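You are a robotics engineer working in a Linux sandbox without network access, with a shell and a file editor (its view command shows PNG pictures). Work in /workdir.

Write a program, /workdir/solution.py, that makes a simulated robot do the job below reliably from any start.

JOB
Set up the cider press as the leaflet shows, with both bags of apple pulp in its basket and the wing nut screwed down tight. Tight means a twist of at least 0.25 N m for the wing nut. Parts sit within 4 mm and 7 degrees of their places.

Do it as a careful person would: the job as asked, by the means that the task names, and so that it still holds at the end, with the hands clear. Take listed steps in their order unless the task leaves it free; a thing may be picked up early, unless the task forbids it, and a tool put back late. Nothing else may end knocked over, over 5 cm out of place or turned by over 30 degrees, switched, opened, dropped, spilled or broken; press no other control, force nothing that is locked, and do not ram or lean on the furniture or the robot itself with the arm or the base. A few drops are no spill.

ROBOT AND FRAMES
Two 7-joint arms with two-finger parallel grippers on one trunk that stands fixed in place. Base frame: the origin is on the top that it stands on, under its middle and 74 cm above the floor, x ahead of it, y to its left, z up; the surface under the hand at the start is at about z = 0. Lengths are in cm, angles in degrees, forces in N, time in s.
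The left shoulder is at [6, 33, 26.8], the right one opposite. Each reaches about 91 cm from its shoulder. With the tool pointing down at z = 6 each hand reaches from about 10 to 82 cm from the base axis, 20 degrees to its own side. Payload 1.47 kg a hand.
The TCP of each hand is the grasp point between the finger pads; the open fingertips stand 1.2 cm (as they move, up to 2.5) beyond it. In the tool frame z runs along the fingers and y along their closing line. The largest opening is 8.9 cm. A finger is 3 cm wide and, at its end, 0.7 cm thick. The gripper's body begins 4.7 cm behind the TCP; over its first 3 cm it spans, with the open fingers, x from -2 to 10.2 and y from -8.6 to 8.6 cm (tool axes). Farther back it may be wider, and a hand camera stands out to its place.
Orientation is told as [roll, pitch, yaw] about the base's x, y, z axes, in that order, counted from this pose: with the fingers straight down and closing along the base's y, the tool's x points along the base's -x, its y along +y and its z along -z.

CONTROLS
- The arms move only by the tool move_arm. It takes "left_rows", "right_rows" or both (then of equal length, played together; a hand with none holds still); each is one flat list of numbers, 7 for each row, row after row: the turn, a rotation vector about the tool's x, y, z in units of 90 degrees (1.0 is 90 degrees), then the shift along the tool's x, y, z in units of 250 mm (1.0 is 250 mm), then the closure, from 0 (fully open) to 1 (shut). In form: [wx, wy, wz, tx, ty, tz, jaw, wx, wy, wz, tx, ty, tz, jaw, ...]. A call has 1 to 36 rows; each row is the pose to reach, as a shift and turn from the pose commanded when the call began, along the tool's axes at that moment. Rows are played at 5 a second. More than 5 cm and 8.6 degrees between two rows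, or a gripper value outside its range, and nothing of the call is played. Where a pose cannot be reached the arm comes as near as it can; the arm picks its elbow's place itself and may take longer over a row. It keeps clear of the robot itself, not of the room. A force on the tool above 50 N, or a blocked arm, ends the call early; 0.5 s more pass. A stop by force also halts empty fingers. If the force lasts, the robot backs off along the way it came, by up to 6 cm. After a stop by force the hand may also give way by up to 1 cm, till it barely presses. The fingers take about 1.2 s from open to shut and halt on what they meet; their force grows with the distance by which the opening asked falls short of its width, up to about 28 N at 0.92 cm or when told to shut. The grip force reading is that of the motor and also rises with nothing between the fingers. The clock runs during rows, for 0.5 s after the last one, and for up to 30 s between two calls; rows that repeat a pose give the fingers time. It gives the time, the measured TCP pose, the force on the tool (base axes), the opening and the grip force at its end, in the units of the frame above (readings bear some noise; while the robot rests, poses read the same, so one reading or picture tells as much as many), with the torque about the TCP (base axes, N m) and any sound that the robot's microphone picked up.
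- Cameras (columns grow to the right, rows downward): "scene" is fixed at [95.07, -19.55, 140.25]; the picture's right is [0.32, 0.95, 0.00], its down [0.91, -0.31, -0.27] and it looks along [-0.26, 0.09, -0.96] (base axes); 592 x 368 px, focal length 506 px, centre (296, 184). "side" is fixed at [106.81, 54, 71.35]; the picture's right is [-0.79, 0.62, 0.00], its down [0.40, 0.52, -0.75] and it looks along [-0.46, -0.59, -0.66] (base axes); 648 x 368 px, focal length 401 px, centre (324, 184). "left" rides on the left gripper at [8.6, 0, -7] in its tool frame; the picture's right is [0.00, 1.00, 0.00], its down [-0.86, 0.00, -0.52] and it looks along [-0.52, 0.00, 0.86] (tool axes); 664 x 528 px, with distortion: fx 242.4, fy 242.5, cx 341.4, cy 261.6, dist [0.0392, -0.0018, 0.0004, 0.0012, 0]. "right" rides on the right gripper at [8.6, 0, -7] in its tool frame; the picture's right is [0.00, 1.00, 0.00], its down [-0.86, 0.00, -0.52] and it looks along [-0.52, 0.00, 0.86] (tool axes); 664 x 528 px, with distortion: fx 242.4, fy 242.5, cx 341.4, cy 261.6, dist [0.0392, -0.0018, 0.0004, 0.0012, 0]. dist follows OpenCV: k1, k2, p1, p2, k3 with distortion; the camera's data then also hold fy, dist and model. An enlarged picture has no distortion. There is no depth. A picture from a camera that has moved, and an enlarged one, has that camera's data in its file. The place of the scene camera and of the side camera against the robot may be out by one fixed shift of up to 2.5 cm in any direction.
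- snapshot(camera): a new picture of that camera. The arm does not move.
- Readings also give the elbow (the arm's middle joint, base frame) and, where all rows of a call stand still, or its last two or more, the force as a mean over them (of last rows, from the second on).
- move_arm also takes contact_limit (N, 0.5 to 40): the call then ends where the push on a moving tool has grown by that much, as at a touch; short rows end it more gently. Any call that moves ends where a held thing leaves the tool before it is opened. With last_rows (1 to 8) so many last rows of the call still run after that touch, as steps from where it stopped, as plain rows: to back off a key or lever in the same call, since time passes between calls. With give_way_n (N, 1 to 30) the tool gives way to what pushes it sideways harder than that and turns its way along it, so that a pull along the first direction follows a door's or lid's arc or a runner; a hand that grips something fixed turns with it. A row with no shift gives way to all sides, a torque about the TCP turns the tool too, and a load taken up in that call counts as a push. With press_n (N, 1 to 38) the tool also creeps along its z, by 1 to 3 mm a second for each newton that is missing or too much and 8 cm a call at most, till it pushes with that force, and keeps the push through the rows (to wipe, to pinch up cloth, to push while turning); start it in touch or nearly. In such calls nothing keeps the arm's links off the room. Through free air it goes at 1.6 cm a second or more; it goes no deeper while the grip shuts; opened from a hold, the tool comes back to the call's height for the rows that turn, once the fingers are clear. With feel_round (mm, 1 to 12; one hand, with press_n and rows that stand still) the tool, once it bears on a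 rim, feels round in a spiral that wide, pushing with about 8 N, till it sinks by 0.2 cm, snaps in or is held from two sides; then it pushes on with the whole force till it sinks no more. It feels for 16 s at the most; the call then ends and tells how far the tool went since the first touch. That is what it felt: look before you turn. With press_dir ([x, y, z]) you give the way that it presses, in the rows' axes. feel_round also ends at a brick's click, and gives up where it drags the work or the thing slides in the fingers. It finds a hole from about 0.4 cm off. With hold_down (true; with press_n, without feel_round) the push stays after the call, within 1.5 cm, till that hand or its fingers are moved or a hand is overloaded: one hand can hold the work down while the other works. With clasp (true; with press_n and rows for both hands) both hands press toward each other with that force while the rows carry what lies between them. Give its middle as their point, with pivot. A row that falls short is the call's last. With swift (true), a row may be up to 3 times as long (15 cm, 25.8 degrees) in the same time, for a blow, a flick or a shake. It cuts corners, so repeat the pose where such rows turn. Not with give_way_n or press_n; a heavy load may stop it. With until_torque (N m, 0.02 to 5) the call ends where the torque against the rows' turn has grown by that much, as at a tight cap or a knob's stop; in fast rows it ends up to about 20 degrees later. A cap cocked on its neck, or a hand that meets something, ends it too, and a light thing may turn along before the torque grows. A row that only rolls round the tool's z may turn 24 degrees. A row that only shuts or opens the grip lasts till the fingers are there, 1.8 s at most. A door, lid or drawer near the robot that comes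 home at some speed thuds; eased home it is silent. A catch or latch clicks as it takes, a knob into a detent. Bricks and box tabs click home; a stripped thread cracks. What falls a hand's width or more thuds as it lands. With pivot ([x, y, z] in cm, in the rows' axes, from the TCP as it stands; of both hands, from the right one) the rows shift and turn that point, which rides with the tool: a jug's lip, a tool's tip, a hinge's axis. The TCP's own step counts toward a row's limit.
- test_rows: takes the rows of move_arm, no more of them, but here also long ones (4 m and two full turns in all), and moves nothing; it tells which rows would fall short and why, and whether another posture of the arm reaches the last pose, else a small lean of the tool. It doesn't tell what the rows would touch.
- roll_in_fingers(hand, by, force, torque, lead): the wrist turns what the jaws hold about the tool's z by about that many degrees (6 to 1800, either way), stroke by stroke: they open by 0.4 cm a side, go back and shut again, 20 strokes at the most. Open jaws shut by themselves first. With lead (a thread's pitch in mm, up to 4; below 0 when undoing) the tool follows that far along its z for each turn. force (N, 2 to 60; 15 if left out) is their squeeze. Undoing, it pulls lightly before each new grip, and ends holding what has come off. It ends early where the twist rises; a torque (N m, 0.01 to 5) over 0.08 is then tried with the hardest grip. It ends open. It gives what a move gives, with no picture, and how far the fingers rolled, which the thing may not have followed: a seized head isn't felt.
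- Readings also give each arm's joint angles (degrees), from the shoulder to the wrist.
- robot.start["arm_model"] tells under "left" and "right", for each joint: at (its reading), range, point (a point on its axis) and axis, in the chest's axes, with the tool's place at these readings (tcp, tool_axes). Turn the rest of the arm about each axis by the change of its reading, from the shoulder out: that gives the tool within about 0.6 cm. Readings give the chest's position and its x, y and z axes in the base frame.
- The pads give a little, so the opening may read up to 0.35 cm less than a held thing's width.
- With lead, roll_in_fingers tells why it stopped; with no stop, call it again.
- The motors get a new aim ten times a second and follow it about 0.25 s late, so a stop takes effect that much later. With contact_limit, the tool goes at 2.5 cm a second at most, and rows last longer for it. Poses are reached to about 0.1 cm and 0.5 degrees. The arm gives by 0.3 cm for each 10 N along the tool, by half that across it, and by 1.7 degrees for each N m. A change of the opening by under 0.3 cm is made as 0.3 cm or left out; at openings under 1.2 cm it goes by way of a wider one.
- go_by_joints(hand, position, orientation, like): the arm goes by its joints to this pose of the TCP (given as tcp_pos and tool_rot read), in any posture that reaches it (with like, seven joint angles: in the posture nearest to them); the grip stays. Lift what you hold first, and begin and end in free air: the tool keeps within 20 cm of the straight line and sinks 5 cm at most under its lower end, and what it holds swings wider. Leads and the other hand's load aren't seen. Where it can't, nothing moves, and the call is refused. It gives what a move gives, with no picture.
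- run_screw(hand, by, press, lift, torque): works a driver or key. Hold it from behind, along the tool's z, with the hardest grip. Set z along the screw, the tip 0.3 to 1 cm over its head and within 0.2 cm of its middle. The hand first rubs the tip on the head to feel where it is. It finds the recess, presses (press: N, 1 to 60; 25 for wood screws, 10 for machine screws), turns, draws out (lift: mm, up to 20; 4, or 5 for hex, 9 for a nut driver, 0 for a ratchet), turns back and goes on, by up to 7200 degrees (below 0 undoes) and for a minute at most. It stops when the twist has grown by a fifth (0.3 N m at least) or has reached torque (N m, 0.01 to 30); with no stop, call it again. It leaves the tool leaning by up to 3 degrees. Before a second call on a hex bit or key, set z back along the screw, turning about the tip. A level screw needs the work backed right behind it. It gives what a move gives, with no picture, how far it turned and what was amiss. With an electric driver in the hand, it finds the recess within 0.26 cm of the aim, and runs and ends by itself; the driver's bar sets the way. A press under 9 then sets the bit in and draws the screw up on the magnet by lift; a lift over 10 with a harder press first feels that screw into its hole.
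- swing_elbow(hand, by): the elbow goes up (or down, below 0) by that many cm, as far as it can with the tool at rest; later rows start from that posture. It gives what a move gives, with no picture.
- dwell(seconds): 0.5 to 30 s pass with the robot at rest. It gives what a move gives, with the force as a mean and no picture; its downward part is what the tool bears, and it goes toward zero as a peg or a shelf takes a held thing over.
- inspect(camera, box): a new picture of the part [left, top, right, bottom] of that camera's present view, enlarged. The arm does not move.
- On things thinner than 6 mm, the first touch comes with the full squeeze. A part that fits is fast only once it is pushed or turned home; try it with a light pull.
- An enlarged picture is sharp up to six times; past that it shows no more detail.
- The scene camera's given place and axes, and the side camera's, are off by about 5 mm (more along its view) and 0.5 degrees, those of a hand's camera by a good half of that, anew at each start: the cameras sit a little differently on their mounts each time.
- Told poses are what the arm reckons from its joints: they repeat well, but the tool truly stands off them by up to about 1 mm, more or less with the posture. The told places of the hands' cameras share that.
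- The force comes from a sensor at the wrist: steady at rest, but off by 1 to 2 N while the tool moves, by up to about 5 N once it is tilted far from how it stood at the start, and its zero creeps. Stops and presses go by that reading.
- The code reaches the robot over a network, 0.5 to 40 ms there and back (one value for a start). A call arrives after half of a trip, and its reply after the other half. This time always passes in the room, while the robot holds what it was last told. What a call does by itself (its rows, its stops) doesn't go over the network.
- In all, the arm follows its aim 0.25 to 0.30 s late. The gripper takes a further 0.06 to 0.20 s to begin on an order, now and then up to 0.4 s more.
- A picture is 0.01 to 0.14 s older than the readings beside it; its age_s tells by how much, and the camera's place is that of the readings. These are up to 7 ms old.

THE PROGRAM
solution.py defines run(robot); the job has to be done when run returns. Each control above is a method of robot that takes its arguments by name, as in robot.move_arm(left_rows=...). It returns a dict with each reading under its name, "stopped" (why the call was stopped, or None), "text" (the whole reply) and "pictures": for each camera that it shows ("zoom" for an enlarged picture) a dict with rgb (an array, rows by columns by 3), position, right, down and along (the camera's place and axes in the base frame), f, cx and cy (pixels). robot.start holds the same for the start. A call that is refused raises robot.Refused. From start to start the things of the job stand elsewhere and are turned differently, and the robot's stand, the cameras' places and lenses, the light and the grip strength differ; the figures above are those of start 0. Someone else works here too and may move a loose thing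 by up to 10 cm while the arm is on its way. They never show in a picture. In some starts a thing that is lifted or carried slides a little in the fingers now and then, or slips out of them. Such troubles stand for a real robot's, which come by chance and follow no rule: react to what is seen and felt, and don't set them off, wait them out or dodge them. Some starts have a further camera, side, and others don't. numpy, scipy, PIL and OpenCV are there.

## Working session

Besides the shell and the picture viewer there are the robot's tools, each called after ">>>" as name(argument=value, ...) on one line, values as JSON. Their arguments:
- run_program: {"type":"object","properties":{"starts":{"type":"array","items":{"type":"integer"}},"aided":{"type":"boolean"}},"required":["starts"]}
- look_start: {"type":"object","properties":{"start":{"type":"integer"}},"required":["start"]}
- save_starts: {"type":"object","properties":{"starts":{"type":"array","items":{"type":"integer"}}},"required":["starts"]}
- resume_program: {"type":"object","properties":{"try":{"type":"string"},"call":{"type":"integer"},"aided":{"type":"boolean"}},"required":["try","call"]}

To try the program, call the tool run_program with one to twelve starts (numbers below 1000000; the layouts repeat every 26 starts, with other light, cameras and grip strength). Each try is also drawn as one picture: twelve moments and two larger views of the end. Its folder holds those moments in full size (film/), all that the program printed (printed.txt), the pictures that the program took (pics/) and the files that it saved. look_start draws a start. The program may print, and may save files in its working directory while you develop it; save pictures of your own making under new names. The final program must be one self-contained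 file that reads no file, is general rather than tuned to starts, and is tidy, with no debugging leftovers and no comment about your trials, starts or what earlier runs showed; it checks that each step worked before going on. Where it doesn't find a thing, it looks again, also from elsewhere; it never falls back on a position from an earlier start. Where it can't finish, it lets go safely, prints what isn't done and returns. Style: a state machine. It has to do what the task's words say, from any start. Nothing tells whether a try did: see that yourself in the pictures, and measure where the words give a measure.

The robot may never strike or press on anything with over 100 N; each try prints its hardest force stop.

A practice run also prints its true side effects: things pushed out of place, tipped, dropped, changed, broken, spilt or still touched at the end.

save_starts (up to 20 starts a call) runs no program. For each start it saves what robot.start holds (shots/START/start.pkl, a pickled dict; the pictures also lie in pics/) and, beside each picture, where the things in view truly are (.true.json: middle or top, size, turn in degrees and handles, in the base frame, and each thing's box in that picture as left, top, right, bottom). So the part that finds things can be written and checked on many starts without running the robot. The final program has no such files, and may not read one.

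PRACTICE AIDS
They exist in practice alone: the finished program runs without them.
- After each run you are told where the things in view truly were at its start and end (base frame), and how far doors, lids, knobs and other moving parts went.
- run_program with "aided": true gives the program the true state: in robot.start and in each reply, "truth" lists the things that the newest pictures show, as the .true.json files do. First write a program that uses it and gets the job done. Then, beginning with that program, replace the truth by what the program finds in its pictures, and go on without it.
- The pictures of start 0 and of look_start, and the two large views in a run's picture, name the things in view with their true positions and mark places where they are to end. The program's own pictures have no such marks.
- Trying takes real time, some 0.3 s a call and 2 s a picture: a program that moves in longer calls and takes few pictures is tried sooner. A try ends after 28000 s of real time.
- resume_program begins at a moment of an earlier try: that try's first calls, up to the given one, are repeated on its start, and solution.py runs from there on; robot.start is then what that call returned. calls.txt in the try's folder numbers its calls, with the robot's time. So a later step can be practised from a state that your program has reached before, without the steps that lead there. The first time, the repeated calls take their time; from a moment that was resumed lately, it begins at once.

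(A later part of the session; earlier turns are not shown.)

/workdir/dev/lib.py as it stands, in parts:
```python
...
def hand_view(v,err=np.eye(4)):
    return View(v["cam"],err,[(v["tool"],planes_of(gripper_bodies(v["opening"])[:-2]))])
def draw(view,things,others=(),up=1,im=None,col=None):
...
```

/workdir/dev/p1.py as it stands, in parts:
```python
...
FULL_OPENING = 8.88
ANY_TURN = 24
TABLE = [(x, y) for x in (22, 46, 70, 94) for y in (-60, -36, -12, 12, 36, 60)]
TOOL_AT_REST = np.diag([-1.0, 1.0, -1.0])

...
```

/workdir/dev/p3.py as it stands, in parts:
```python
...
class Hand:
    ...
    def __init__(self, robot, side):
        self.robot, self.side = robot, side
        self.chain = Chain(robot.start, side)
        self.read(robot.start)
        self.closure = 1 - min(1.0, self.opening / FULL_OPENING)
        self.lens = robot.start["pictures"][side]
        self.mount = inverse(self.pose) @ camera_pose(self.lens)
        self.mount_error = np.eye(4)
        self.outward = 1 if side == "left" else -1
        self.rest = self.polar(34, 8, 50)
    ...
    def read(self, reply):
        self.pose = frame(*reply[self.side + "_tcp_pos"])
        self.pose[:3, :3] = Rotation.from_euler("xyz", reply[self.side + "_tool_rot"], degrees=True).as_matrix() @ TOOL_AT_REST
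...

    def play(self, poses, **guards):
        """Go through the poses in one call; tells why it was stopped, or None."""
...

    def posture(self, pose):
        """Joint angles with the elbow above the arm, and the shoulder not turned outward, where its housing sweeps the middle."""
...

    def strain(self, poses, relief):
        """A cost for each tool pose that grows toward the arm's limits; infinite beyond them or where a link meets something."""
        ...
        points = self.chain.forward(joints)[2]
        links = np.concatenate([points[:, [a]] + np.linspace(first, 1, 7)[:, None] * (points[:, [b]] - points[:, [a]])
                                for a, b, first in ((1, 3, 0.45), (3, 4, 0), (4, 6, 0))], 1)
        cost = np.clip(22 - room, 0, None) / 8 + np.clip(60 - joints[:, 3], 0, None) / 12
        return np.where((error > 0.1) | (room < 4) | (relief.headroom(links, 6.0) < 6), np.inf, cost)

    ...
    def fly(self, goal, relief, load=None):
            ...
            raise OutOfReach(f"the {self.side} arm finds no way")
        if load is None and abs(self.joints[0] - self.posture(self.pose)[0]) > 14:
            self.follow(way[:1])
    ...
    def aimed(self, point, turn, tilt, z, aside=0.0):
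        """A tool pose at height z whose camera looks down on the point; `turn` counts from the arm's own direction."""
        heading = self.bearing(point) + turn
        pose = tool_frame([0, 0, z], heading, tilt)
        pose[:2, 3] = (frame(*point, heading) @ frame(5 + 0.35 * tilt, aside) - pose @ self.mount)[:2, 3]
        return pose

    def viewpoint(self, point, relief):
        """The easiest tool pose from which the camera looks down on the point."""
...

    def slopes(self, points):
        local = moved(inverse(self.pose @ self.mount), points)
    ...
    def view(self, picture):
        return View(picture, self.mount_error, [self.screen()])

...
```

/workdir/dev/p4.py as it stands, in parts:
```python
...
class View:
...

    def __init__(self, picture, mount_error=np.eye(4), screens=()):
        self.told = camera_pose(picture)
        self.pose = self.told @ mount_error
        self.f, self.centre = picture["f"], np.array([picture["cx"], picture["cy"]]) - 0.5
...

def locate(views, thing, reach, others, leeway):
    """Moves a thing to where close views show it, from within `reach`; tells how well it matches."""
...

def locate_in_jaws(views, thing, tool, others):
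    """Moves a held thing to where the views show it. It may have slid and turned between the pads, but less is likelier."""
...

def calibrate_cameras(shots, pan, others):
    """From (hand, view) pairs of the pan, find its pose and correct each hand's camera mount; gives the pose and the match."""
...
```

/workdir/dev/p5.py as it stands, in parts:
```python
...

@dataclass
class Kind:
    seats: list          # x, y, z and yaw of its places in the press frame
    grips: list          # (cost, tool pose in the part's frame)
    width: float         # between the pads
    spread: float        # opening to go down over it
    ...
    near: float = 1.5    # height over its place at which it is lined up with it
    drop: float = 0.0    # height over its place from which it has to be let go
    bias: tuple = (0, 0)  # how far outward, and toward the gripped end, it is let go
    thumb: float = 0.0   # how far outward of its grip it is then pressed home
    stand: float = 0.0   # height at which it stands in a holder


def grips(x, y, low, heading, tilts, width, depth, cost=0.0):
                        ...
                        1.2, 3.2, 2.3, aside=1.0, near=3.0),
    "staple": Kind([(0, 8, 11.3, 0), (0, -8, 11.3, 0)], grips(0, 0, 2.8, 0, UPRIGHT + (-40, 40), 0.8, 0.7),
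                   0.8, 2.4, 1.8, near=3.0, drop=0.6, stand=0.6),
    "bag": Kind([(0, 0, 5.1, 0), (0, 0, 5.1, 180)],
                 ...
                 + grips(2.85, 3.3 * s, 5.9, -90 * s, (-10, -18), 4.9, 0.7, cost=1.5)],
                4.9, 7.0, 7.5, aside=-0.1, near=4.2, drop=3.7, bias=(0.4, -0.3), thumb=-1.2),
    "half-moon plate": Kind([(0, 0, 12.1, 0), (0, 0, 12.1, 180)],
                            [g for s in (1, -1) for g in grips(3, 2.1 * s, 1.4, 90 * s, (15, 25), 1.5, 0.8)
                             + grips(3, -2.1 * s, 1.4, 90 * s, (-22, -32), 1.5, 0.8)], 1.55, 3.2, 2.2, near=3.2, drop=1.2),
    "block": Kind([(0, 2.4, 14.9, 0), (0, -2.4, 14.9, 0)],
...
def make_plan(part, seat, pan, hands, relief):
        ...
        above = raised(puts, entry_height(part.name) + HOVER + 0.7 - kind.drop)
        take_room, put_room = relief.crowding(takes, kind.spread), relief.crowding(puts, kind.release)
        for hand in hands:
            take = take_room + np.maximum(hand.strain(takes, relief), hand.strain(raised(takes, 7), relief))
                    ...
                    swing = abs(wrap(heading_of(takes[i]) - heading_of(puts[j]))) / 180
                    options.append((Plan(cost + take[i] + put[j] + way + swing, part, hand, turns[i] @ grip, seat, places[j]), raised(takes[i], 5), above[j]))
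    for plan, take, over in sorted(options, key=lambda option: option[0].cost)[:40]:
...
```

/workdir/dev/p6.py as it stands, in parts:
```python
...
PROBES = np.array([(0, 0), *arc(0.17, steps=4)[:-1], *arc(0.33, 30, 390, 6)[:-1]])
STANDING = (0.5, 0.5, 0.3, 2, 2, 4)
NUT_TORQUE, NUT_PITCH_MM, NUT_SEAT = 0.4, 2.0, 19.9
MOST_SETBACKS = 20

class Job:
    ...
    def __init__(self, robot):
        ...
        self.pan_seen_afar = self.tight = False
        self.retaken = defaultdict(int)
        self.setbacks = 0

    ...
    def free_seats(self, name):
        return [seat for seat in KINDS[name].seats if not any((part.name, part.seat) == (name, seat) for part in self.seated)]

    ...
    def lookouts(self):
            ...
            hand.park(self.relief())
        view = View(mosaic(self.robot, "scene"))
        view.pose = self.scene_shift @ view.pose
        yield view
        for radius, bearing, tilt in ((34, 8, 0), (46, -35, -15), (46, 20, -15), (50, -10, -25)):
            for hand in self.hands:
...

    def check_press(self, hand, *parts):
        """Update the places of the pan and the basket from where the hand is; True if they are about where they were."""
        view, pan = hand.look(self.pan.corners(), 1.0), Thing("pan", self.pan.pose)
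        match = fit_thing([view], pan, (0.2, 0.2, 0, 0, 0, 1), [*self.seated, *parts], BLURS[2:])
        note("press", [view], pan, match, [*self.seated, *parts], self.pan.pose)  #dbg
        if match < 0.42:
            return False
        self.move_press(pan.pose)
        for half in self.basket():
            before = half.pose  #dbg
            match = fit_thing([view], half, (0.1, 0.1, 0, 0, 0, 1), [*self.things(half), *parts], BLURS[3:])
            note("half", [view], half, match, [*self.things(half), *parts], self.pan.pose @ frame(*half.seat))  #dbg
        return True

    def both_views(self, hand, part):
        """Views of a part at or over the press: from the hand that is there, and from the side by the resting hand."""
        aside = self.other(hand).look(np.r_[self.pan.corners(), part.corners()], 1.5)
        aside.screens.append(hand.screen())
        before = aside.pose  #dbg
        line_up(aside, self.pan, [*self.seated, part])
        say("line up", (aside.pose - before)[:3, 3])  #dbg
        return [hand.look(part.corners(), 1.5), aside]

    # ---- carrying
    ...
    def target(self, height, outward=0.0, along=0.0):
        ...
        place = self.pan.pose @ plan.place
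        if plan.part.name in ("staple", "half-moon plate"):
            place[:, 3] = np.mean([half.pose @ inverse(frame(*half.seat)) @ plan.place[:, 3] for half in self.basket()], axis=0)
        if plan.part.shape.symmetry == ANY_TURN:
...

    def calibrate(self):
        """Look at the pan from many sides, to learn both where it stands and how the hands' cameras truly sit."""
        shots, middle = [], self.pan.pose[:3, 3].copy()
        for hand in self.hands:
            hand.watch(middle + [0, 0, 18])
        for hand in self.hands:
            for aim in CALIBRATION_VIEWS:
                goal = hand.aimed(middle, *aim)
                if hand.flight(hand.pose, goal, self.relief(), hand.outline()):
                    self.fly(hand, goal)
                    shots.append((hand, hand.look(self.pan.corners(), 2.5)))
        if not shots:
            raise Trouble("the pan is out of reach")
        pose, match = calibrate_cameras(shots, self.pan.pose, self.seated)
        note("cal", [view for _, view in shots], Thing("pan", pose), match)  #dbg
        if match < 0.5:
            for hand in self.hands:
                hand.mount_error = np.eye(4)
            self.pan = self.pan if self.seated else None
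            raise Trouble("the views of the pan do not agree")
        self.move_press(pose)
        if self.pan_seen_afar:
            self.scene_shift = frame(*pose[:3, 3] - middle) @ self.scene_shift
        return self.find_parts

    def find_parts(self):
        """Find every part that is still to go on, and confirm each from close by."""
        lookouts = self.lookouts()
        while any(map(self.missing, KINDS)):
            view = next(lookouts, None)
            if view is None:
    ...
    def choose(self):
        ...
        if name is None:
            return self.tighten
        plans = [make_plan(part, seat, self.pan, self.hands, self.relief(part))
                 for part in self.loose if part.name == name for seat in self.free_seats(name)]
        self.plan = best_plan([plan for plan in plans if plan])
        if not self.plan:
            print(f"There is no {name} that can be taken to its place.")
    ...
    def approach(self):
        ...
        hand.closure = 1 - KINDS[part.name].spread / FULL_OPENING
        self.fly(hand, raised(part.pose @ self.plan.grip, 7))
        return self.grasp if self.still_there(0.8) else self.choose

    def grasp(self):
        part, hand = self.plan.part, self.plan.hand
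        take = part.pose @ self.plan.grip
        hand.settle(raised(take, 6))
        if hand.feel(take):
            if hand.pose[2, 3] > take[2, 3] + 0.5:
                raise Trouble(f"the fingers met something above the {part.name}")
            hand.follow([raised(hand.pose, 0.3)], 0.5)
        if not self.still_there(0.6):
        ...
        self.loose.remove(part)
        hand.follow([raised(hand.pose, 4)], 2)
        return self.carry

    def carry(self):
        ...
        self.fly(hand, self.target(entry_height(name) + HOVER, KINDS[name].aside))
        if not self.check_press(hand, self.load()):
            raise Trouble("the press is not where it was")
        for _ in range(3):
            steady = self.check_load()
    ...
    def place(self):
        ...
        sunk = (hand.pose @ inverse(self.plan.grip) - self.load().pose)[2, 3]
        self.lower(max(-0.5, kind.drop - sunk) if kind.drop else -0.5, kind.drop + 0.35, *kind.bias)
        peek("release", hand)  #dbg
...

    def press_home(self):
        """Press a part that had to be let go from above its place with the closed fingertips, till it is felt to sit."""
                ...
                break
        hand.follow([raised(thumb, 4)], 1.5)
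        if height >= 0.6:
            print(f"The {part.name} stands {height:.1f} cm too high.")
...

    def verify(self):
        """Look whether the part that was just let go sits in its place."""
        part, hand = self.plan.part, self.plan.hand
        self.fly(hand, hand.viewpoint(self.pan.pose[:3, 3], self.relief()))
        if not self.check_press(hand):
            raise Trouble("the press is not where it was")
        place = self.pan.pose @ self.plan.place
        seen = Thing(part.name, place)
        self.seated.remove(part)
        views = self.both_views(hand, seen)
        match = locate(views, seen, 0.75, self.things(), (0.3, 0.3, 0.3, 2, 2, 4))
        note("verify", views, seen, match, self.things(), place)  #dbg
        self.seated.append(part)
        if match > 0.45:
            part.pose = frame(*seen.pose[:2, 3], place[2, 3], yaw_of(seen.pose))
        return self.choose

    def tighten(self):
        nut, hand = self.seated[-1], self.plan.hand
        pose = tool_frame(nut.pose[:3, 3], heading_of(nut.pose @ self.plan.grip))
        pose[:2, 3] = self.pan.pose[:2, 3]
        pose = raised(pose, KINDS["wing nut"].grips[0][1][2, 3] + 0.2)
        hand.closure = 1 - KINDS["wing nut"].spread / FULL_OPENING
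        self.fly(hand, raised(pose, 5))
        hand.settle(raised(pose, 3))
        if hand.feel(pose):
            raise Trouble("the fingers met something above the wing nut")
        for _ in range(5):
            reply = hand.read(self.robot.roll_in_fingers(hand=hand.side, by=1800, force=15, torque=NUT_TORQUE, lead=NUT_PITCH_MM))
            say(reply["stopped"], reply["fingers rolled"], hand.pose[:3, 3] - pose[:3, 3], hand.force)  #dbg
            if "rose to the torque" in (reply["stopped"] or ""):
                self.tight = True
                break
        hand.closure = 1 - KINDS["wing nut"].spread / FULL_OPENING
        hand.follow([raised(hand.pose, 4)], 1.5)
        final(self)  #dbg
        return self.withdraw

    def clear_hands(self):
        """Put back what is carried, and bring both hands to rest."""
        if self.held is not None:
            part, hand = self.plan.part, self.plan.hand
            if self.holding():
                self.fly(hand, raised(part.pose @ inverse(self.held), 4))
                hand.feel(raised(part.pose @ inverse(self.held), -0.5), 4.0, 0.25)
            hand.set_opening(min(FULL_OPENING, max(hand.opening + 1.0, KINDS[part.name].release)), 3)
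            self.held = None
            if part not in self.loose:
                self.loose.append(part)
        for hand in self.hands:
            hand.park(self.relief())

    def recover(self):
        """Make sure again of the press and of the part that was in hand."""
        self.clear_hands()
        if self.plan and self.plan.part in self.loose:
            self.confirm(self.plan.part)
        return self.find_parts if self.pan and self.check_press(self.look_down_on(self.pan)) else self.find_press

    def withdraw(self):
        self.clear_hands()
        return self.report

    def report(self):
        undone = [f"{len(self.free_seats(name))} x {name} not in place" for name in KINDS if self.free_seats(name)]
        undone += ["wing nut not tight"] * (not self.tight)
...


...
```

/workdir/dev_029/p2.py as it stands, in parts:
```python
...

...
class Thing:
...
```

```bash
cd /workdir; for s in 58 59 64 80; do grep -B2 -A8 -E "^      ! .*left the tool" runs/030_start$s/dbg.txt | grep -E "\] (grasp|carry|place)|sight|left the tool;.*xx|PLAN|^--" | cut -c1-125 | head -14; done; cat > dev/t36.py <<'E'
exec(open('/workdir/dev/lib.py').read())
ims=[];labs=[]
import re
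for r in ('58','59','64','80'):
    txt=open(f'runs/030_start{r}/dbg.txt').read().split('\n'); L=logs('030_start'+r,('sight',))
    for i,l in enumerate(txt):
        if l.startswith('      !') and 'left the tool' in l:
            t=float(re.match(r'\[(\d+)',[x for x in txt[i:] if x.startswith('[')][0]).group(1))
            e=[e for e in L if e['time']>t][0]; im=draw(e['view'],[e['thing']],e['others']); ims.append(im); labs.append('%s %s m%.2f'%(r,e['name'],e['match']))
montage(ims,4,'v/a.png',0.6,labs)
E
python dev/t36.py
```

```text
    sight   staple with hol m 0.92 | moved -0.03 -0.02 -0.00 y -0.0 t 0.0 | err -0.05  0.01 -0.01 y -0.1 tilt 0/0
    sight   staple with hol m 0.75 | moved -0.02 -0.07 -0.00 y  0.2 t 0.0 | err  0.02 -0.05 -0.01 y  0.0 tilt 0/0
--
[750 s, call 489, cpu 104] carry
    sight   washer with hol m 0.26 | moved  0.21 -0.14  0.00 y  0.0 t 0.0 | err -8.23 -2.60  0.84 y  0.0 tilt 180/0
    sight   washer          m 0.90 | moved  0.05 -0.22  0.00 y  0.0 t 0.2 | err -0.41  0.02  0.00 y  0.0 tilt 180/0
    sight   half-moon plate m 0.84 | moved  0.01  0.07 -0.09 y -0.1 t 0.6 | err -0.08 -0.18 -0.25 y -0.2 tilt 0/1
    sight   half-moon plate m 0.75 | moved -0.33  0.32  0.00 y  0.9 t 1.1 | err -0.31  0.09 -0.25 y -0.3 tilt 0/1
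--
[818 s, call 551, cpu 133] carry
    sight   block           m 0.17 | moved -1.40  2.21 -0.15 y -0.1 t 0.1 | err -1.19 -3.58 -0.12 y -0.3 tilt 0/4
    sight   block           m 0.74 | moved  0.56  0.17 -0.27 y -0.0 t 0.9 | err -0.06 -0.64 -0.27 y  0.7 tilt 0/1
--
[1042 s, call 648, cpu 156] carry
    sight   block           m 0.80 | moved -0.98  0.24 -0.20 y -4.8 t 0.7 | err -0.03 -0.54 -0.54 y  0.2 tilt 0/1
    sight   block           m 0.95 | moved -0.02 -0.03  0.04 y  0.1 t 0.2 | err  0.03 -0.05  0.01 y -0.7 tilt 0/0
    sight   block           m 0.83 | moved -0.19  0.06 -0.04 y 16.6 t 0.4 | err  0.03 -0.02 -0.03 y -0.1 tilt 0/0
--
    sight   wing nut        m 0.72 | moved  0.03 -0.05  0.05 y -0.3 t 0.3 | err -0.08 -0.18  0.04 y  0.1 tilt 0/0
    sight   wing nut        m 0.83 | moved -0.05  0.24 -0.03 y -0.1 t 0.4 | err -0.12  0.26  0.01 y -0.1 tilt 0/0
[652 s, call 371, cpu 96] carry
    sight   staple with hol m 0.21 | moved -0.01  0.12  0.00 y  1.0 t 0.0 | err -0.50 -2.71  0.70 y  1.2 tilt 126/0
```

View /workdir/v/a.png

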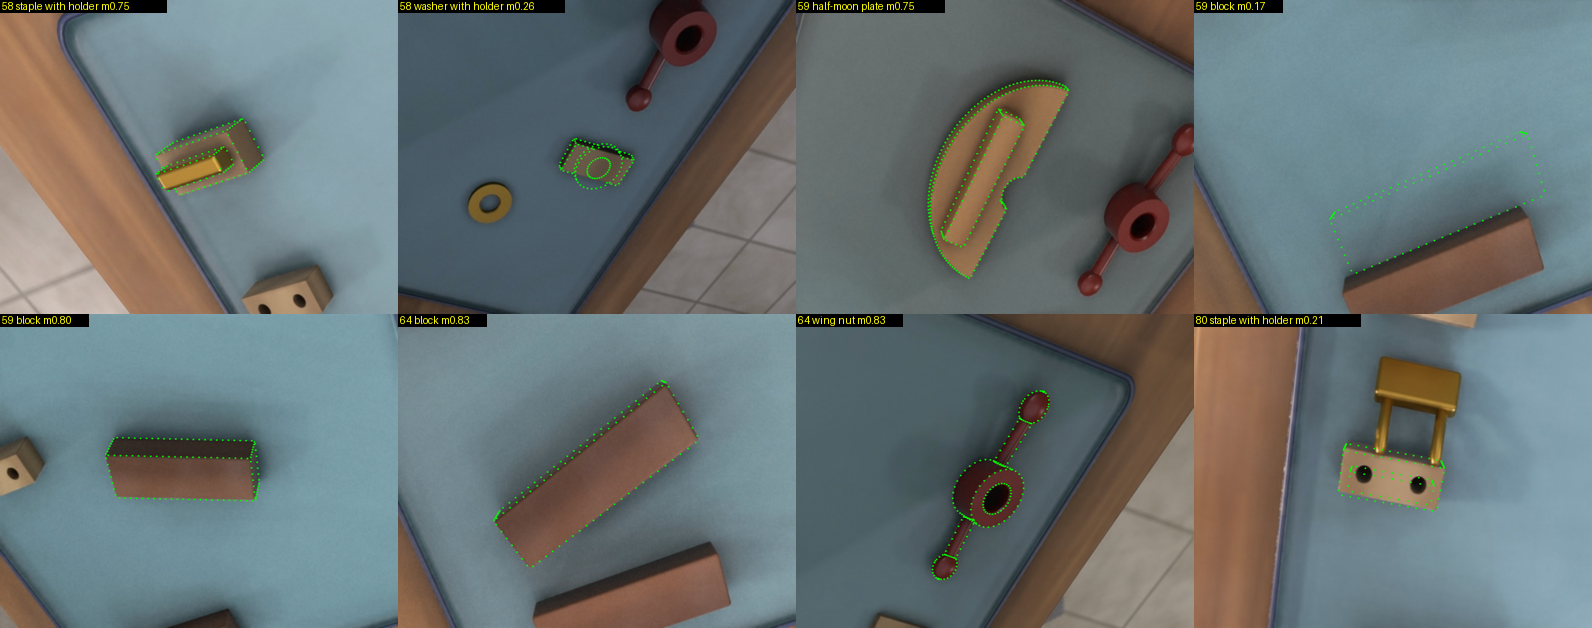

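```bash
cd /workdir
cat > dev/t37.py <<'E'
exec(open('/workdir/dev/lib.py').read())
P=frame(50,0); ts=[Thing("pan",P)]+[Thing(n,P@frame(*s)) for n in ("drain plate","basket half","staple","bag") for s in KINDS[n].seats]+[Thing("half-moon plate",P@frame(*KINDS["half-moon plate"].seats[1]))]
R=Relief([b for t in ts for b in t.bodies()]); S=P@frame(0,0,12.1)
tilts=(15,20,25,30,35,40,45)
for low in (1.4,1.7):
  for rel_ in (2.2,):
    for y in (0,0.7,1.4,2.1):
        a=[R.crowding(np.array([S@g]),rel_)[0] for c,g in grips(3,y,low,90,tilts,1.5,0.8)]
        b=[R.crowding(np.array([S@g]),rel_)[0] for c,g in grips(3,-y,low,90,[-t for t in tilts],1.5,0.8)]
        print(low,y,np.array(a),np.array(b))
print('thumbs')
ts=ts[:-1]; R=Relief([b for t in ts for b in t.bodies() if t.name!='bag']); S=P@frame(0,0,5.1)
for x in (2.0,2.4,2.8):
  for w in (4,5):
    print(x,w,np.array([R.crowding(np.array([S@g]),w)[0] for c,g in grips(x,0,6.9,0,(8,12,16,20,25),w,0)]),np.array([R.crowding(np.array([S@g]),w)[0] for c,g in grips(x,0,6.9,180,(-12,-16,-20,-25,-30),w,0)]))
E
python dev/t37.py
```

```text
1.4 0 [inf inf inf inf inf inf inf] [inf inf inf inf inf inf inf]
1.4 0.7 [inf inf inf inf inf inf inf] [inf inf inf inf inf inf inf]
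1.4 1.4 [ inf 11.5 11.5 11.5 11.5  5.5  5.5] [ inf 11.5 11.5 11.5 11.5  5.5  5.5]
1.4 2.1 [ inf  inf  inf  inf 11.5 11.5 11.5] [inf inf inf inf inf inf inf]
1.7 0 [inf inf inf inf inf inf inf] [inf inf inf inf inf inf inf]
1.7 0.7 [inf inf inf inf inf inf inf] [inf inf inf inf inf inf inf]
1.7 1.4 [ inf 11.5 11.5 11.5 11.5  5.5  5.5] [ inf 11.5 11.5 11.5 11.5  5.5  5.5]
1.7 2.1 [11.5  5.5  5.5  5.5  2.5  2.5 11.5] [ inf 11.5 11.5  5.5  5.5  5.5  inf]
thumbs
2.0 4 [11.5  2.5  1.   1.   2.5] [inf 5.5 1.  2.5 2.5]
2.0 5 [11.5  2.5  2.5  2.5  2.5] [inf 5.5 2.5 2.5 2.5]
2.4 4 [2.5 2.5 2.5 2.5 2.5] [5.5 2.5 2.5 2.5 2.5]
2.4 5 [2.5 2.5 5.5 5.5 5.5] [5.5 5.5 5.5 5.5 5.5]
2.8 4 [2.5 2.5 5.5 5.5 5.5] [2.5 5.5 5.5 5.5 5.5]
2.8 5 [ 5.5  5.5 11.5 11.5  inf] [ 5.5 11.5 11.5  inf  inf]
```

```bash
cd /workdir; cat runs/030_start*/dbg.txt | grep -E "^    (verify|load|half) " | python -c "
import sys,re,collections,numpy as np
D=collections.defaultdict(list);E=collections.defaultdict(list)
for l in sys.stdin:
    k=(l[4:11].strip(),l[12:27].strip()); D[k].append(float(re.search(r' m (\S+)',l).group(1)))
for k in sorted(D): print(k,len(D[k]),np.round(np.percentile(D[k],[0,5,50]),2))
"; grep -h "lower" runs/030_start{55,56,58,60,64,78,79,88}/dbg.txt | grep -v "\[0. 0.\]" | cut -c1-70 | head -20; grep -h -A3 "\] tighten" runs/030_start*/dbg.txt | grep -v "\] " | cut -c1-150 | head -14
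```

```text
('half', 'basket half') 507 [0.02 0.44 0.63]
('load', 'bag') 38 [0.56 0.61 0.76]
('load', 'basket half') 157 [0.18 0.48 0.63]
('load', 'block') 34 [0.64 0.65 0.72]
('load', 'drain plate') 24 [0.49 0.53 0.76]
('load', 'half-moon plate') 37 [0.45 0.56 0.72]
('load', 'staple') 26 [0.48 0.6  0.7 ]
('load', 'thrust plate') 16 [0.72 0.74 0.78]
('load', 'washer') 17 [0.77 0.79 0.87]
('load', 'wing nut') 9 [0.75 0.75 0.77]
('verify', 'bag') 18 [0.56 0.62 0.77]
('verify', 'basket half') 24 [0.29 0.48 0.62]
('verify', 'block') 16 [0.62 0.62 0.68]
('verify', 'drain plate') 12 [0.49 0.57 0.74]
('verify', 'half-moon plate') 18 [0.57 0.6  0.74]
('verify', 'staple') 20 [0.59 0.67 0.83]
('verify', 'thrust plate') 8 [0.75 0.75 0.78]
('verify', 'washer') 8 [0.76 0.78 0.84]
('verify', 'wing nut') 8 [0.72 0.73 0.78]
      lower -0.5 [0.17 0.  ] True left 0.11 [-0.4 -0.2  0.7]
--
--
--
--
--
--
--
```

```bash
cd /workdir; cp -r dev dev_030 2>/dev/null; python - <<'E'
import re
def sub(f,a,b,n=1):
    s=open(f).read(); assert s.count(a)>=1,(f,a); open(f,'w').write(s.replace(a,b) if n==0 else s.replace(a,b,n))
def cut(f,a,b,new):
    s=open(f).read(); i=s.index(a); j=s.index(b,i) if b else len(s); open(f,'w').write(s[:i]+new+s[j:])
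p2,p3,p4,p5,p6=(f'dev/p{k}.py' for k in range(2,7))
# ---- shapes
sub(p2,'''    pan, rim, spout = shapes["pan"], shapes["pan rim"], shapes["pan spout"]
''','''    pan, rim, spout, spindle = shapes["pan"], shapes["pan rim"], shapes["pan spout"], shapes["spindle"]
''')
sub(p2,'''        shape.turned([(0.7, 4.5), (0.7, 22.1), (0.6, SPINDLE_TOP)])
        shape.body(arc(0.7, steps=12), 4.5, 22.2)
        shape.paint("red", arc(8.0, steps=12), 4.5)
        shape.paint("red", arc(8.85, steps=12), 5.9)
''','''        shape.paint("red", arc(8.0, steps=12), 4.5)
        shape.paint("red", arc(8.85, steps=12), 5.9)
    for shape in (pan, rim, spindle):
        shape.turned([(0.7, 4.5), (0.7, 22.1), (0.6, SPINDLE_TOP)])
        shape.body(arc(0.7, steps=12), 4.5, 22.2)
    spindle.paint("grey", arc(0.35, steps=4), SPINDLE_TOP)
''')
sub(p2,'rim.symmetry = drain.symmetry','rim.symmetry = spindle.symmetry = drain.symmetry')
sub(p2,'''    seat: tuple = None
    holder: "Thing" = None
''','''    holder: "Thing" = None
    plan: "Plan" = None     # how it was put on the press
''')
# ---- hand
sub(p3,'''        self.chain = Chain(robot.start, side)
        self.read(robot.start)''','''        self.chain = Chain(robot.start, side)
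        self.shift = self.mount_error = np.eye(4)     # corrections to the told places of the arm and of its camera
        self.read(robot.start)''')
sub(p3,'''        self.mount_error = np.eye(4)
        self.outward''','''        self.outward''')
sub(p3,'''        self.pose = frame(*reply[self.side + "_tcp_pos"])''','''        self.pose = self.shift @ frame(*reply[self.side + "_tcp_pos"])''')
sub(p3,'''    def play(self, poses, **guards):''','''    def correct(self, shift, mount_error):
        self.pose = shift @ inverse(self.shift) @ self.pose
        self.shift, self.mount_error = shift, mount_error

    def play(self, poses, **guards):''')
sub(p3,'''    def posture(self, pose):''','''    def drag(self, motion, force):
        """Press down on what the fingertips touch, and move them sideways till they are felt to have made the motion."""
        press = {"press_n": force, "press_dir": (-self.pose[2, :3]).tolist()}
        self.play([self.pose] * 4, **press)
        goal = motion @ self.pose
        for _ in range(7):
            goal[2, 3] = self.pose[2, 3]
            gap, turn = apart(self.pose, goal)
            if gap < 0.07 and turn < 0.8:
                break
            self.play([between(self.pose, goal, min(1, 0.35 / gap) * share) for share in (0.5, 1)], **press)

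    def back_off(self, by):
        """Rise straight up from something that the fingers may still touch."""
        goal = raised(self.pose, by)
        for _ in range(3):
            if not self.play([between(self.pose, goal, share) for share in (0.1, 0.25, 0.5, 0.8, 1)]):
                return
        raise Trouble(f"the {self.side} hand does not come free")

    def posture(self, pose):''')
sub(p3,'''    def strain(self, poses, relief):''','''    def drift(self):
        """By how many degrees the shoulder has strayed from that posture."""
        return abs(self.joints[0] - self.posture(self.pose)[0])

    def strain(self, poses, relief):''')
sub(p3,'''np.linspace(first, 1, 7)[:, None]''','''np.linspace(first, 1, 12)[:, None]''')
sub(p3,'''        cost = np.clip(22 - room, 0, None) / 8 + np.clip(60 - joints[:, 3], 0, None) / 12
        return np.where((error > 0.1) | (room < 4) | (relief.headroom(links, 6.0) < 6), np.inf, cost)''','''        headroom = relief.headroom(links, 4.0)
        cost = np.clip(22 - room, 0, None) / 8 + np.clip(60 - joints[:, 3], 0, None) / 12 + np.clip(8 - headroom, 0, None) * 2
        return np.where((error > 0.1) | (room < 4) | (headroom < 4.5), np.inf, cost)''')
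sub(p3,'''        if load is None and abs(self.joints[0] - self.posture(self.pose)[0]) > 14:''','''        if load is None and self.drift() > 14:''')
sub(p3,'frame(5 + 0.35 * tilt, aside)','frame(0.35 * (tilt - PLUMB_TILT), aside)')
sub(p3,'''        """A tool pose at height z whose camera looks down on the point; `turn` counts from the arm's own direction."""''','''        """A tool pose at height z whose camera looks down on the point; `turn` counts from the arm's own direction.

        At PLUMB_TILT the camera stands straight above the point.
        """''')
cut(p3,'    def viewpoint(','    def slopes(','''    def easiest(self, poses, costs, relief):
        """The cheapest of the poses that the arm can get to."""
        costs = costs + self.strain(poses, relief)
        for k in np.argsort(costs)[:12]:
            if np.isfinite(costs[k]) and self.flight(self.pose, poses[k], relief, self.outline()):
                return poses[k]
        raise OutOfReach(f"the {self.side} arm cannot get over the place")

    def viewpoint(self, point, relief, tilt=0, z=30):
        """An easy tool pose from which the camera looks down on the point, if possible with that tilt and height."""
        poses = np.array([self.aimed(point, turn, lean, height) for turn in range(-120, 121, 30)
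                          for lean in (0, PLUMB_TILT, -30) for height in (z, z - 6)])
        costs = [apart(pose, self.pose)[1] / 180 + abs(tilt_of(pose) - tilt) / 10 + (z - pose[2, 3]) / 8 for pose in poses]
        return self.easiest(poses, costs + relief.crowding(raised(poses, -2), FULL_OPENING), relief)

''')
sub(p3,'return View(picture, self.mount_error, [self.screen()])','return View(picture, self.shift, self.mount_error, [self.screen()])')
sub('dev/p1.py','ANY_TURN = 24\n','ANY_TURN = 24\nPLUMB_TILT = -15\n')
# ---- vision
sub(p4,'def __init__(self, picture, mount_error=np.eye(4), screens=()):','def __init__(self, picture, shift=np.eye(4), mount_error=np.eye(4), screens=()):')
sub(p4,'self.pose = self.told @ mount_error','self.pose = shift @ self.told @ mount_error')
cut(p4,'def locate(views','def locate_in_jaws','''def locate(views, thing, reach, others, leeway, turn=10):
    """Moves a thing to where close views show it, from within `reach` and `turn`; tells how well it matches."""
    yaws = range(-turn, turn + 1, 5) if thing.shape.symmetry < ANY_TURN else [0]
    trials = [Thing(thing.name, pose) for yaw in yaws
              for pose in likely_poses(views, thing.name, [thing.pose @ frame(yaw=yaw)], grid(reach, 0.25), 0.25, others)]
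    edges, thing.pose = max(((fit_thing(views, trial, leeway, others, BLURS[2:]), trial.pose) for trial in trials),
                            key=lambda result: result[0], default=(0.0, thing.pose))
    return edges * (0.6 + 0.4 * min(1.0, views[0].colour_match(thing, others=others)[0] / 0.5))


''')
cut(p4,'def calibrate_cameras(',None,'''def calibrate_camera(views, pan, others):
    """From one hand's views of the pan: the match, the pan's pose and the error in the told place of that hand's camera."""
    rows, places = [np.eye(5)[2:] * 0.2], [np.zeros(3)]
    for view in views:
        rim = Thing("pan rim", pan)
        if locate([view], rim, 3.5, others, (0.3, 0.3, 0.3, 0, 0, 0)) > 0.4:
            rows.append(np.c_[np.eye(3, 2), -view.pose[:3, :3]])
            places.append(rim.pose[:3, 3])
    solution = np.linalg.lstsq(np.concatenate(rows), np.concatenate(places), rcond=None)[0]
    thing, start, error = Thing("pan", pan), frame(*solution[:2]), frame(*solution[2:])

    def arrange(values):
        thing.pose = start @ frame(*values[:2], 0, values[2])
        for view in views:
            view.pose = view.told @ error @ nudge(values[3:])
        return [(view, thing) for view in views]

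    arrange(np.zeros(9))
    start = start @ frame(yaw=spout_turn(views, start))
    values, match = fit(arrange, [0.3, 0.3, 3] + [0.3] * 6, (0.2, 0.15, 0.15, 0.12, 0.1, 0.1, 0.08, 0.08, 0.08), others)
    return match, thing.pose, error @ nudge(values[3:])
''')
# ---- kinds and plans
sub(p5,'''    drop: float = 0.0    # height over its place from which it has to be let go
''','''    drop: float = 0.0    # height over its place from which it has to be let go
    slack: float = 0.35  # how much higher it may be let go, if it is felt to land there
''')
sub(p5,'''    stand: float = 0.0   # height at which it stands in a holder
''','''    stand: float = 0.0   # height at which it stands in a holder
    allow: tuple = (0.33, 5.0)  # by how much it may be seen out of place and turned
''')
sub(p5,'UPRIGHT + (-40, 40), 0.8, 0.7),\n                   0.8, 2.4, 1.8, near=3.0, drop=0.6, stand=0.6)','UPRIGHT + (-40, 40, -50, 50), 0.8, 0.7),\n                   0.8, 2.4, 1.8, near=3.0, drop=0.6, stand=0.6, allow=(0.4, 3.0))')
sub(p5,'bias=(0.4, -0.3), thumb=-1.2)','bias=(0.33, -0.3), thumb=-1.2, allow=(0.23, 4.0))')
sub(p5,'''grips(3, 2.1 * s, 1.4, 90 * s, (15, 25), 1.5, 0.8)
                             + grips(3, -2.1 * s, 1.4, 90 * s, (-22, -32), 1.5, 0.8)], 1.55, 3.2, 2.2, near=3.2, drop=1.2)''','''grips(3, 2.1 * s, 1.7, 90 * s, (25, 35, 20), 1.5, 0.8)
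                             + grips(3, -2.1 * s, 1.7, 90 * s, (-30, -38, -22), 1.5, 0.8)], 1.55, 3.2, 2.2, near=3.2, slack=1.4)''')
sub(p5,'''}


@dataclass
class Plan:''','''}
DRAG_OPENING, DRAG_FORCE = 4.6, 15.0
DRAG_POSES = grips(2.1, 0, 6.9, 0, (16, 12, 22), DRAG_OPENING, 0) + grips(2.1, 0, 6.9, 180, (-20, -26), DRAG_OPENING, 0)


@dataclass
class Plan:''')
sub(p5,'''        take_room, put_room = relief.crowding(takes, kind.spread), relief.crowding(puts, kind.release)
''','''        take_room = relief.crowding(takes, kind.spread)
        put_room = np.minimum(relief.crowding(puts, kind.release), relief.crowding(raised(puts, kind.slack - 0.2), kind.release) + 6)
''')
sub(p5,'''                    options.append((Plan(cost + take[i] + put[j] + way + swing, part, hand, turns[i] @ grip, seat, places[j]), raised(takes[i], 5), above[j]))''','''                    plan = Plan(cost + take[i] + put[j] + way + swing, part, hand, turns[i] @ grip, seat, places[j] @ inverse(turns[i]))
                    options.append((plan, raised(takes[i], 4), above[j]))''')
# ---- job
sub(p6,'STANDING = (0.5, 0.5, 0.3, 2, 2, 4)\n','STANDING = (0.5, 0.5, 0.3, 2, 2, 4)\nSEATED = (0.3, 0.3, 0, 0, 0, 4)\n')
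sub(p6,'        self.retaken = defaultdict(int)\n','        self.corrections, self.searches = defaultdict(int), defaultdict(int)\n')
sub(p6,'(part.name, part.seat) == (name, seat)','(part.name, part.plan.seat) == (name, seat)')
sub(p6,'''        view = View(mosaic(self.robot, "scene"))
        view.pose = self.scene_shift @ view.pose
        yield view
''','''        yield View(mosaic(self.robot, "scene"), self.scene_shift)
''')
cut(p6,'    def check_press(','    def both_views(','''    def check_press(self, hand, *parts):
        """Update the places of the pan and the basket from where the hand is, or else from the side; gives the view that showed them."""
        for eye, reach in ((hand, 0.25), (self.other(hand), 2.0)):
            view, pan = eye.look(self.pan.corners(), reach + 0.8), Thing("pan", self.pan.pose)
            view.screens += [hand.screen()] * (eye is not hand)
            match = locate([view], pan, reach, [*self.seated, *parts], (0.2, 0.2, 0, 0, 0, 1), 0)
            note("press", [view], pan, match, [*self.seated, *parts], self.pan.pose)  #dbg
            if match > 0.45:
                self.move_press(pan.pose)
                for half in self.basket():
                    match = fit_thing([view], half, (0.1, 0.1, 0, 0, 0, 1), [*self.things(half), *parts], BLURS[3:])
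                    note("half", [view], half, match, [*self.things(half), *parts], self.pan.pose @ half.plan.place)  #dbg
                return view
        raise Trouble("the press is not where it was")

    def misfit(self, part):
        """How far a seated part is out of place or turned, as a share of what is allowed."""
        place, allow = self.pan.pose @ part.plan.place, KINDS[part.name].allow
        points = np.array([[0, 0, 0], (part.shape.corners.min(0) + part.shape.corners.max(0)) / 2])
        gap = np.linalg.norm(moved(part.pose, points) - moved(place, points), axis=1).max()
        return max(gap / allow[0], apart(part.pose, place)[1] / allow[1] * (part.shape.symmetry < ANY_TURN))

''')
sub(p6,'half.pose @ inverse(frame(*half.seat)) @ plan.place[:, 3]','half.pose @ inverse(half.plan.place) @ plan.place[:, 3]')
sub(p6,'''        if plan.part.name in ("staple", "half-moon plate"):''','''        if plan.part.name == "staple":''')
cut(p6,'    def calibrate(self):','    def find_parts(','''    def calibrate(self):
        """Look at the pan from many sides, to learn both where it stands and how each arm and its camera truly sit."""
        middle, results = self.pan.pose[:3, 3].copy(), {}
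        for hand in self.hands:
            hand.watch(middle + [0, 0, 18])
            hand.correct(np.eye(4), np.eye(4))
        for hand in self.hands:
            views = []
            for aim in CALIBRATION_VIEWS:
                goal = hand.aimed(middle, *aim)
                if hand.flight(hand.pose, goal, self.relief(), hand.outline()):
                    self.fly(hand, goal)
                    views.append(hand.look(self.pan.corners(), 2.5))
            if views:
                match, pose, error = calibrate_camera(views, self.pan.pose, self.seated)
                note("cal", views, Thing("pan", pose), match)  #dbg
                if match > 0.5:
                    results[hand] = pose, error
        poses = [pose for pose, _ in results.values()]
        if not poses or not np.all(np.less(apart(poses[0], poses[-1]), (1.2, 4))):
            self.pan = self.pan if self.seated else None
            raise Trouble("the views of the pan do not agree")
        self.move_press(between(poses[0], poses[-1], 0.5))
        for hand, (pose, error) in results.items():
            hand.correct(frame(*(self.pan.pose - pose)[:3, 3]), error)
        if self.pan_seen_afar:
            self.scene_shift = frame(*self.pan.pose[:3, 3] - middle) @ self.scene_shift
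        return self.find_parts

''')
sub(p6,'''            return self.tighten
        plans =''','''            return self.tighten
        if self.missing(name) and self.searches[name] < 3:
            self.searches[name] += 1
            return self.find_parts
        plans =''')
sub(p6,'''        self.fly(hand, raised(part.pose @ self.plan.grip, 7))
''','''        self.fly(hand, raised(part.pose @ self.plan.grip, 7))
        if hand.drift() > 6:
            hand.unfold(hand.pose)
''')
sub(p6,'''        hand.settle(raised(take, 6))
        if hand.feel(take):''','''        hand.settle(raised(take, 6))
        unladen = hand.force  #dbg
        if hand.feel(take):''')
sub(p6,'''            hand.follow([raised(hand.pose, 0.3)], 0.5)''','''            hand.follow([raised(hand.pose, 0.2)], 0.5)''')
sub(p6,'''        hand.follow([raised(hand.pose, 4)], 2)
        return self.carry''','''        hand.follow([raised(hand.pose, 4)], 2)
        say("weight", part.name, unladen - hand.force)  #dbg
        return self.carry''')
sub(p6,'''        if not self.check_press(hand, self.load()):
            raise Trouble("the press is not where it was")
        for _ in range(3):''','''        self.check_press(hand, self.load())
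        for _ in range(3):''')
cut(p6,'        self.lower(max(-0.5, kind.drop - sunk)','    def press_home(','''        self.lower(max(-0.5, kind.drop - sunk) if kind.drop else -0.5, kind.drop + kind.slack, *kind.bias)
        peek("release", hand)  #dbg
        falls = kind.drop or self.height_left() > 0.4
        hand.set_opening(kind.release, 3)
        self.count_as_seated()
        hand.back_off(3)
        return self.press_home if falls else self.verify

    def count_as_seated(self):
        part, self.held = self.plan.part, None
        part.pose, part.plan, part.holder = self.pan.pose @ self.plan.place, self.plan, None
        self.seated.append(part)

''')
sub(p6,'''        hand.follow([raised(thumb, 4)], 1.5)
        if height >= 0.6:''','''        hand.back_off(4)
        if height >= 0.6:''')
cut(p6,'    def verify(self):','    def tighten(','''    def verify(self):
        """Look straight down the spindle at the parts that went on last, and have the worst of them set right."""
        last, hand = self.seated[-1].name, self.seated[-1].plan.hand
        self.fly(hand, hand.viewpoint(self.pan.pose[:3, 3], self.relief(), PLUMB_TILT, 37))
        view, spindle = self.check_press(hand), Thing("spindle", self.pan.pose)
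        spindle.pose = self.pan.pose
        match = locate([view], spindle, 0.25, self.seated, (0.2, 0.2, 0, 0, 0, 0))
        say("spindle %.2f" % match, (spindle.pose - self.pan.pose)[:2, 3])  #dbg
        if match > 0.6:
            self.move_press(spindle.pose)
        parts = [part for part in self.seated if part.name == last or (part.name, last) == ("staple", "bag")]
        for part in parts:
            if not self.seen_in_place(view, part):
                self.seated.remove(part)
                raise Trouble(f"the {part.name} is not in its place")
        part = max(parts, key=lambda part: self.misfit(part) * (self.corrections[part] < MOST_CORRECTIONS))
        if self.misfit(part) <= 1 or self.corrections[part] >= MOST_CORRECTIONS:
            return self.choose
        self.corrections[part] += 1
        self.plan = part.plan
        say("FIX", part.name, "%.2f" % self.misfit(part))  #dbg
        return {"bag": self.drag_bag, "staple": self.square_staple}.get(part.name, self.retake)

    def seen_in_place(self, view, part):
        """Find a seated part in a view of the press, first close to its place and then farther off."""
        place = self.pan.pose @ part.plan.place
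        for reach, turn in ((0.5, 10), (2.0, 40)):
            seen = Thing(part.name, place)
            match = locate([view], seen, reach, self.things(part), SEATED, turn)
            note("verify", [view], seen, match, self.things(part), place)  #dbg
            if match > 0.42:
                part.pose = seen.pose
                return True
        return False

    def drag_bag(self):
        """No finger fits between a bag and the basket, so set both fingertips on top of it and drag it to its place."""
        bag, hand = self.plan.part, self.plan.hand
        costs, poses = map(np.array, zip(*DRAG_POSES))
        poses = bag.pose @ poses
        room = self.relief(*(part for part in self.seated if part.name == "bag")).crowding(poses, DRAG_OPENING)
        hand.closure = 1 - DRAG_OPENING / FULL_OPENING
        pose = hand.easiest(poses, costs + np.minimum(room, 20), self.relief())
        self.fly(hand, raised(pose, 5))
        hand.settle(raised(pose, 0.8))
        if not hand.feel(raised(pose, -0.7), 4.0, 0.25) or hand.pose[2, 3] > pose[2, 3] + 1.8:
            raise Trouble("the fingertips do not find the top of the bag")
        hand.drag(between(bag.pose, self.pan.pose @ self.plan.place, 1.15) @ inverse(bag.pose), DRAG_FORCE)
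        hand.back_off(4)
        return self.verify

    def square_staple(self):
        """Close the jaws on a staple's head: that turns it straight and brings the basket halves back into line."""
        staple, hand, kind = self.plan.part, self.plan.hand, KINDS["staple"]
        place = self.pan.pose @ self.plan.place
        pose = frame(*(staple.pose - place)[:2, 3] * 0.7, kind.drop) @ place @ self.plan.grip
        hand.closure = 1 - kind.spread / FULL_OPENING
        self.fly(hand, raised(pose, 4))
        hand.settle(raised(pose, 2))
        if not hand.feel(pose, 4.0) or hand.pose[2, 3] < pose[2, 3] + 0.3:
            hand.set_opening(0, 1)
            hand.set_opening(kind.spread, 2)
        hand.back_off(4)
        return self.verify

    def retake(self):
        self.seated.remove(self.plan.part)
        self.loose.append(self.plan.part)
        return self.choose

''')
sub(p6,'MOST_SETBACKS = 20','MOST_SETBACKS, MOST_CORRECTIONS = 20, 4')
cut(p6,'    def clear_hands(self):','    def withdraw(','''    def clear_hands(self):
        """Put back what is carried, and bring both hands to rest."""
        if self.held is not None:
            part, hand = self.plan.part, self.plan.hand
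            lost_over_place = not self.holding() and np.linalg.norm((self.target(0) - hand.pose)[:2, 3]) < 2
            if self.holding():
                self.fly(hand, raised(part.pose @ inverse(self.held), 4))
                hand.feel(raised(part.pose @ inverse(self.held), -0.5), 4.0, 0.25)
            hand.set_opening(min(FULL_OPENING, max(hand.opening + 1.0, KINDS[part.name].release)), 3)
            self.held = None
            if lost_over_place and part not in self.loose:
                self.count_as_seated()
            elif part not in self.loose:
                self.loose.append(part)
        for hand in self.hands:
            hand.park(self.relief())

    def recover(self):
        """Make sure again of the part that was in hand, and of the press."""
        self.clear_hands()
        if self.plan and self.plan.part in self.loose:
            self.confirm(self.plan.part)
        if not self.pan:
            return self.find_press
        try:
            self.check_press(self.look_down_on(self.pan))
        except Trouble:
            return self.find_press
        return self.verify if self.seated else self.choose

''')
sub('dev/lib.py','return View(v["cam"],err,[','return View(v["cam"],np.eye(4),err,[')
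E
cat > dev/t38.py <<'E'
exec(open('/workdir/dev/lib.py').read())
for r in (55,56,58,59,60,64,78,80,88):
    e=logs('030_start%d'%r,('cal',))[0]; out=[]
    groups={}
    for V in e['views']: groups.setdefault(tuple((inverse(V.told)@V.pose)[:3,3].round(3)),[]).append(V)
    for vs in groups.values():
        for V in vs: V.pose=V.told
        m,p,err=calibrate_camera(vs,frame(*e['true'].pose[:2,3]+[0.8,-0.6]),[])
        out.append('n%d m%.2f %s mount %s %s'%(len(vs),m,rel(e['true'].pose,p)[[0,1,3]],err[:3,3],Rotation.from_matrix(err[:3,:3]).as_rotvec(degrees=True)))
    print(r,'old %.2f |'%e['match'],' | '.join(out))
E
time python dev/t38.py; grep -A4 "\] tighten" runs/030_start{55,64}/dbg.txt | cut -c1-170
```

```text
55 old 0.77 | n6 m0.83 [0.16 0.12 0.13] mount [0.09 0.44 0.06] [-0.05 -0.07  0.25] | n6 m0.82 [0.07 0.06 0.16] mount [-0.13  0.34 -0.01] [-0.41 -0.1   0.31]
56 old 0.77 | n6 m0.80 [-0.15 -0.08 -0.41] mount [-0.21 -0.14 -0.12] [ 0.19 -0.06  0.05] | n2 m0.79 [-0.03 -0.01 -0.19] mount [0.21 0.33 0.3 ] [0.25 0.07 0.02]
58 old 0.65 | n6 m0.79 [0.13 0.1  0.44] mount [0.23 0.14 0.03] [ 0.15 -0.14 -0.17] | n6 m0.80 [ 0.01 -0.06  0.33] mount [-0.1   0.2   0.07] [ 0.18  0.03 -0.4 ]
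59 old 0.61 | n6 m0.83 [0.15 0.23 0.54] mount [-0.05  0.03 -0.39] [-0.12  0.07 -0.28] | n6 m0.82 [-0.03 -0.    0.46] mount [-0.    0.31  0.13] [-0.36  0.01 -0.08]
60 old 0.74 | n6 m0.80 [-0.05 -0.07 -0.02] mount [-0.19  0.31 -0.03] [ 0.04 -0.34  0.11] | n6 m0.83 [-0.02  0.06 -0.18] mount [ 0.2  -0.05  0.52] [-0.22 -0.09  0.04]
64 old 0.71 | n6 m0.71 [ 0.01 -0.09  0.27] mount [-0.03  0.1  -0.16] [0.17 0.07 0.04] | n6 m0.79 [ 0.1  -0.01  0.17] mount [ 0.24  0.08 -0.19] [-0.05  0.04 -0.1 ]
78 old 0.67 | n6 m0.79 [0.13 0.17 0.53] mount [-0.29  0.05  0.27] [0.   0.12 0.16] | n6 m0.83 [0.18 0.01 0.4 ] mount [ 0.13 -0.07 -0.14] [-0.21 -0.33  0.03]
80 old 0.63 | n6 m0.77 [-0.1   0.17  0.19] mount [ 0.09  0.09 -0.27] [ 0.07 -0.06 -0.14] | n6 m0.81 [0.08 0.03 0.02] mount [0.05 0.08 0.11] [ 0.32  0.2  -0.02]
88 old 0.70 | n6 m0.81 [ 0.14  0.05 -0.18] mount [-0.09  0.06 -0.09] [-0.09  0.13 -0.03] | n6 m0.80 [-0.03  0.03 -0.08] mount [0.22 0.01 0.12] [ 0.05 -0.07 -0.  ]
runs/030_start55/dbg.txt:[692 s, call 493, cpu 107] tighten
runs/030_start55/dbg.txt-      None 1130.0 [-0.06 -0.05 -0.63] [ 0.  -0.6  0.3]
runs/030_start55/dbg.txt-      None 900.0 [-0.07 -0.06 -1.09] [ 0.1 -0.4  0. ]
runs/030_start55/dbg.txt-      the twist at the wrist rose to the torque asked for 132.0 [-0.08 -0.01 -1.17] [ 0.  -0.5  0. ]
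runs/030_start55/dbg.txt-      line up [ 0.18 -0.06  0.02]
--
runs/030_start64/dbg.txt:[747 s, call 532, cpu 116] tighten
runs/030_start64/dbg.txt-      None 1110.0 [ 0.01  0.05 -0.64] [0.4 0.4 0.1]
runs/030_start64/dbg.txt-      None 900.0 [ 0.02  0.09 -1.01] [0.4 0.3 0.1]
runs/030_start64/dbg.txt-      the twist at the wrist rose to the torque asked for 182.0 [ 0.08  0.07 -1.13] [0.6 0.3 0.2]
runs/030_start64/dbg.txt-      line up [-0.24 -0.08 -0.17]
real	0m45.544s
user	0m59.829s
sys	0m0.780s
```

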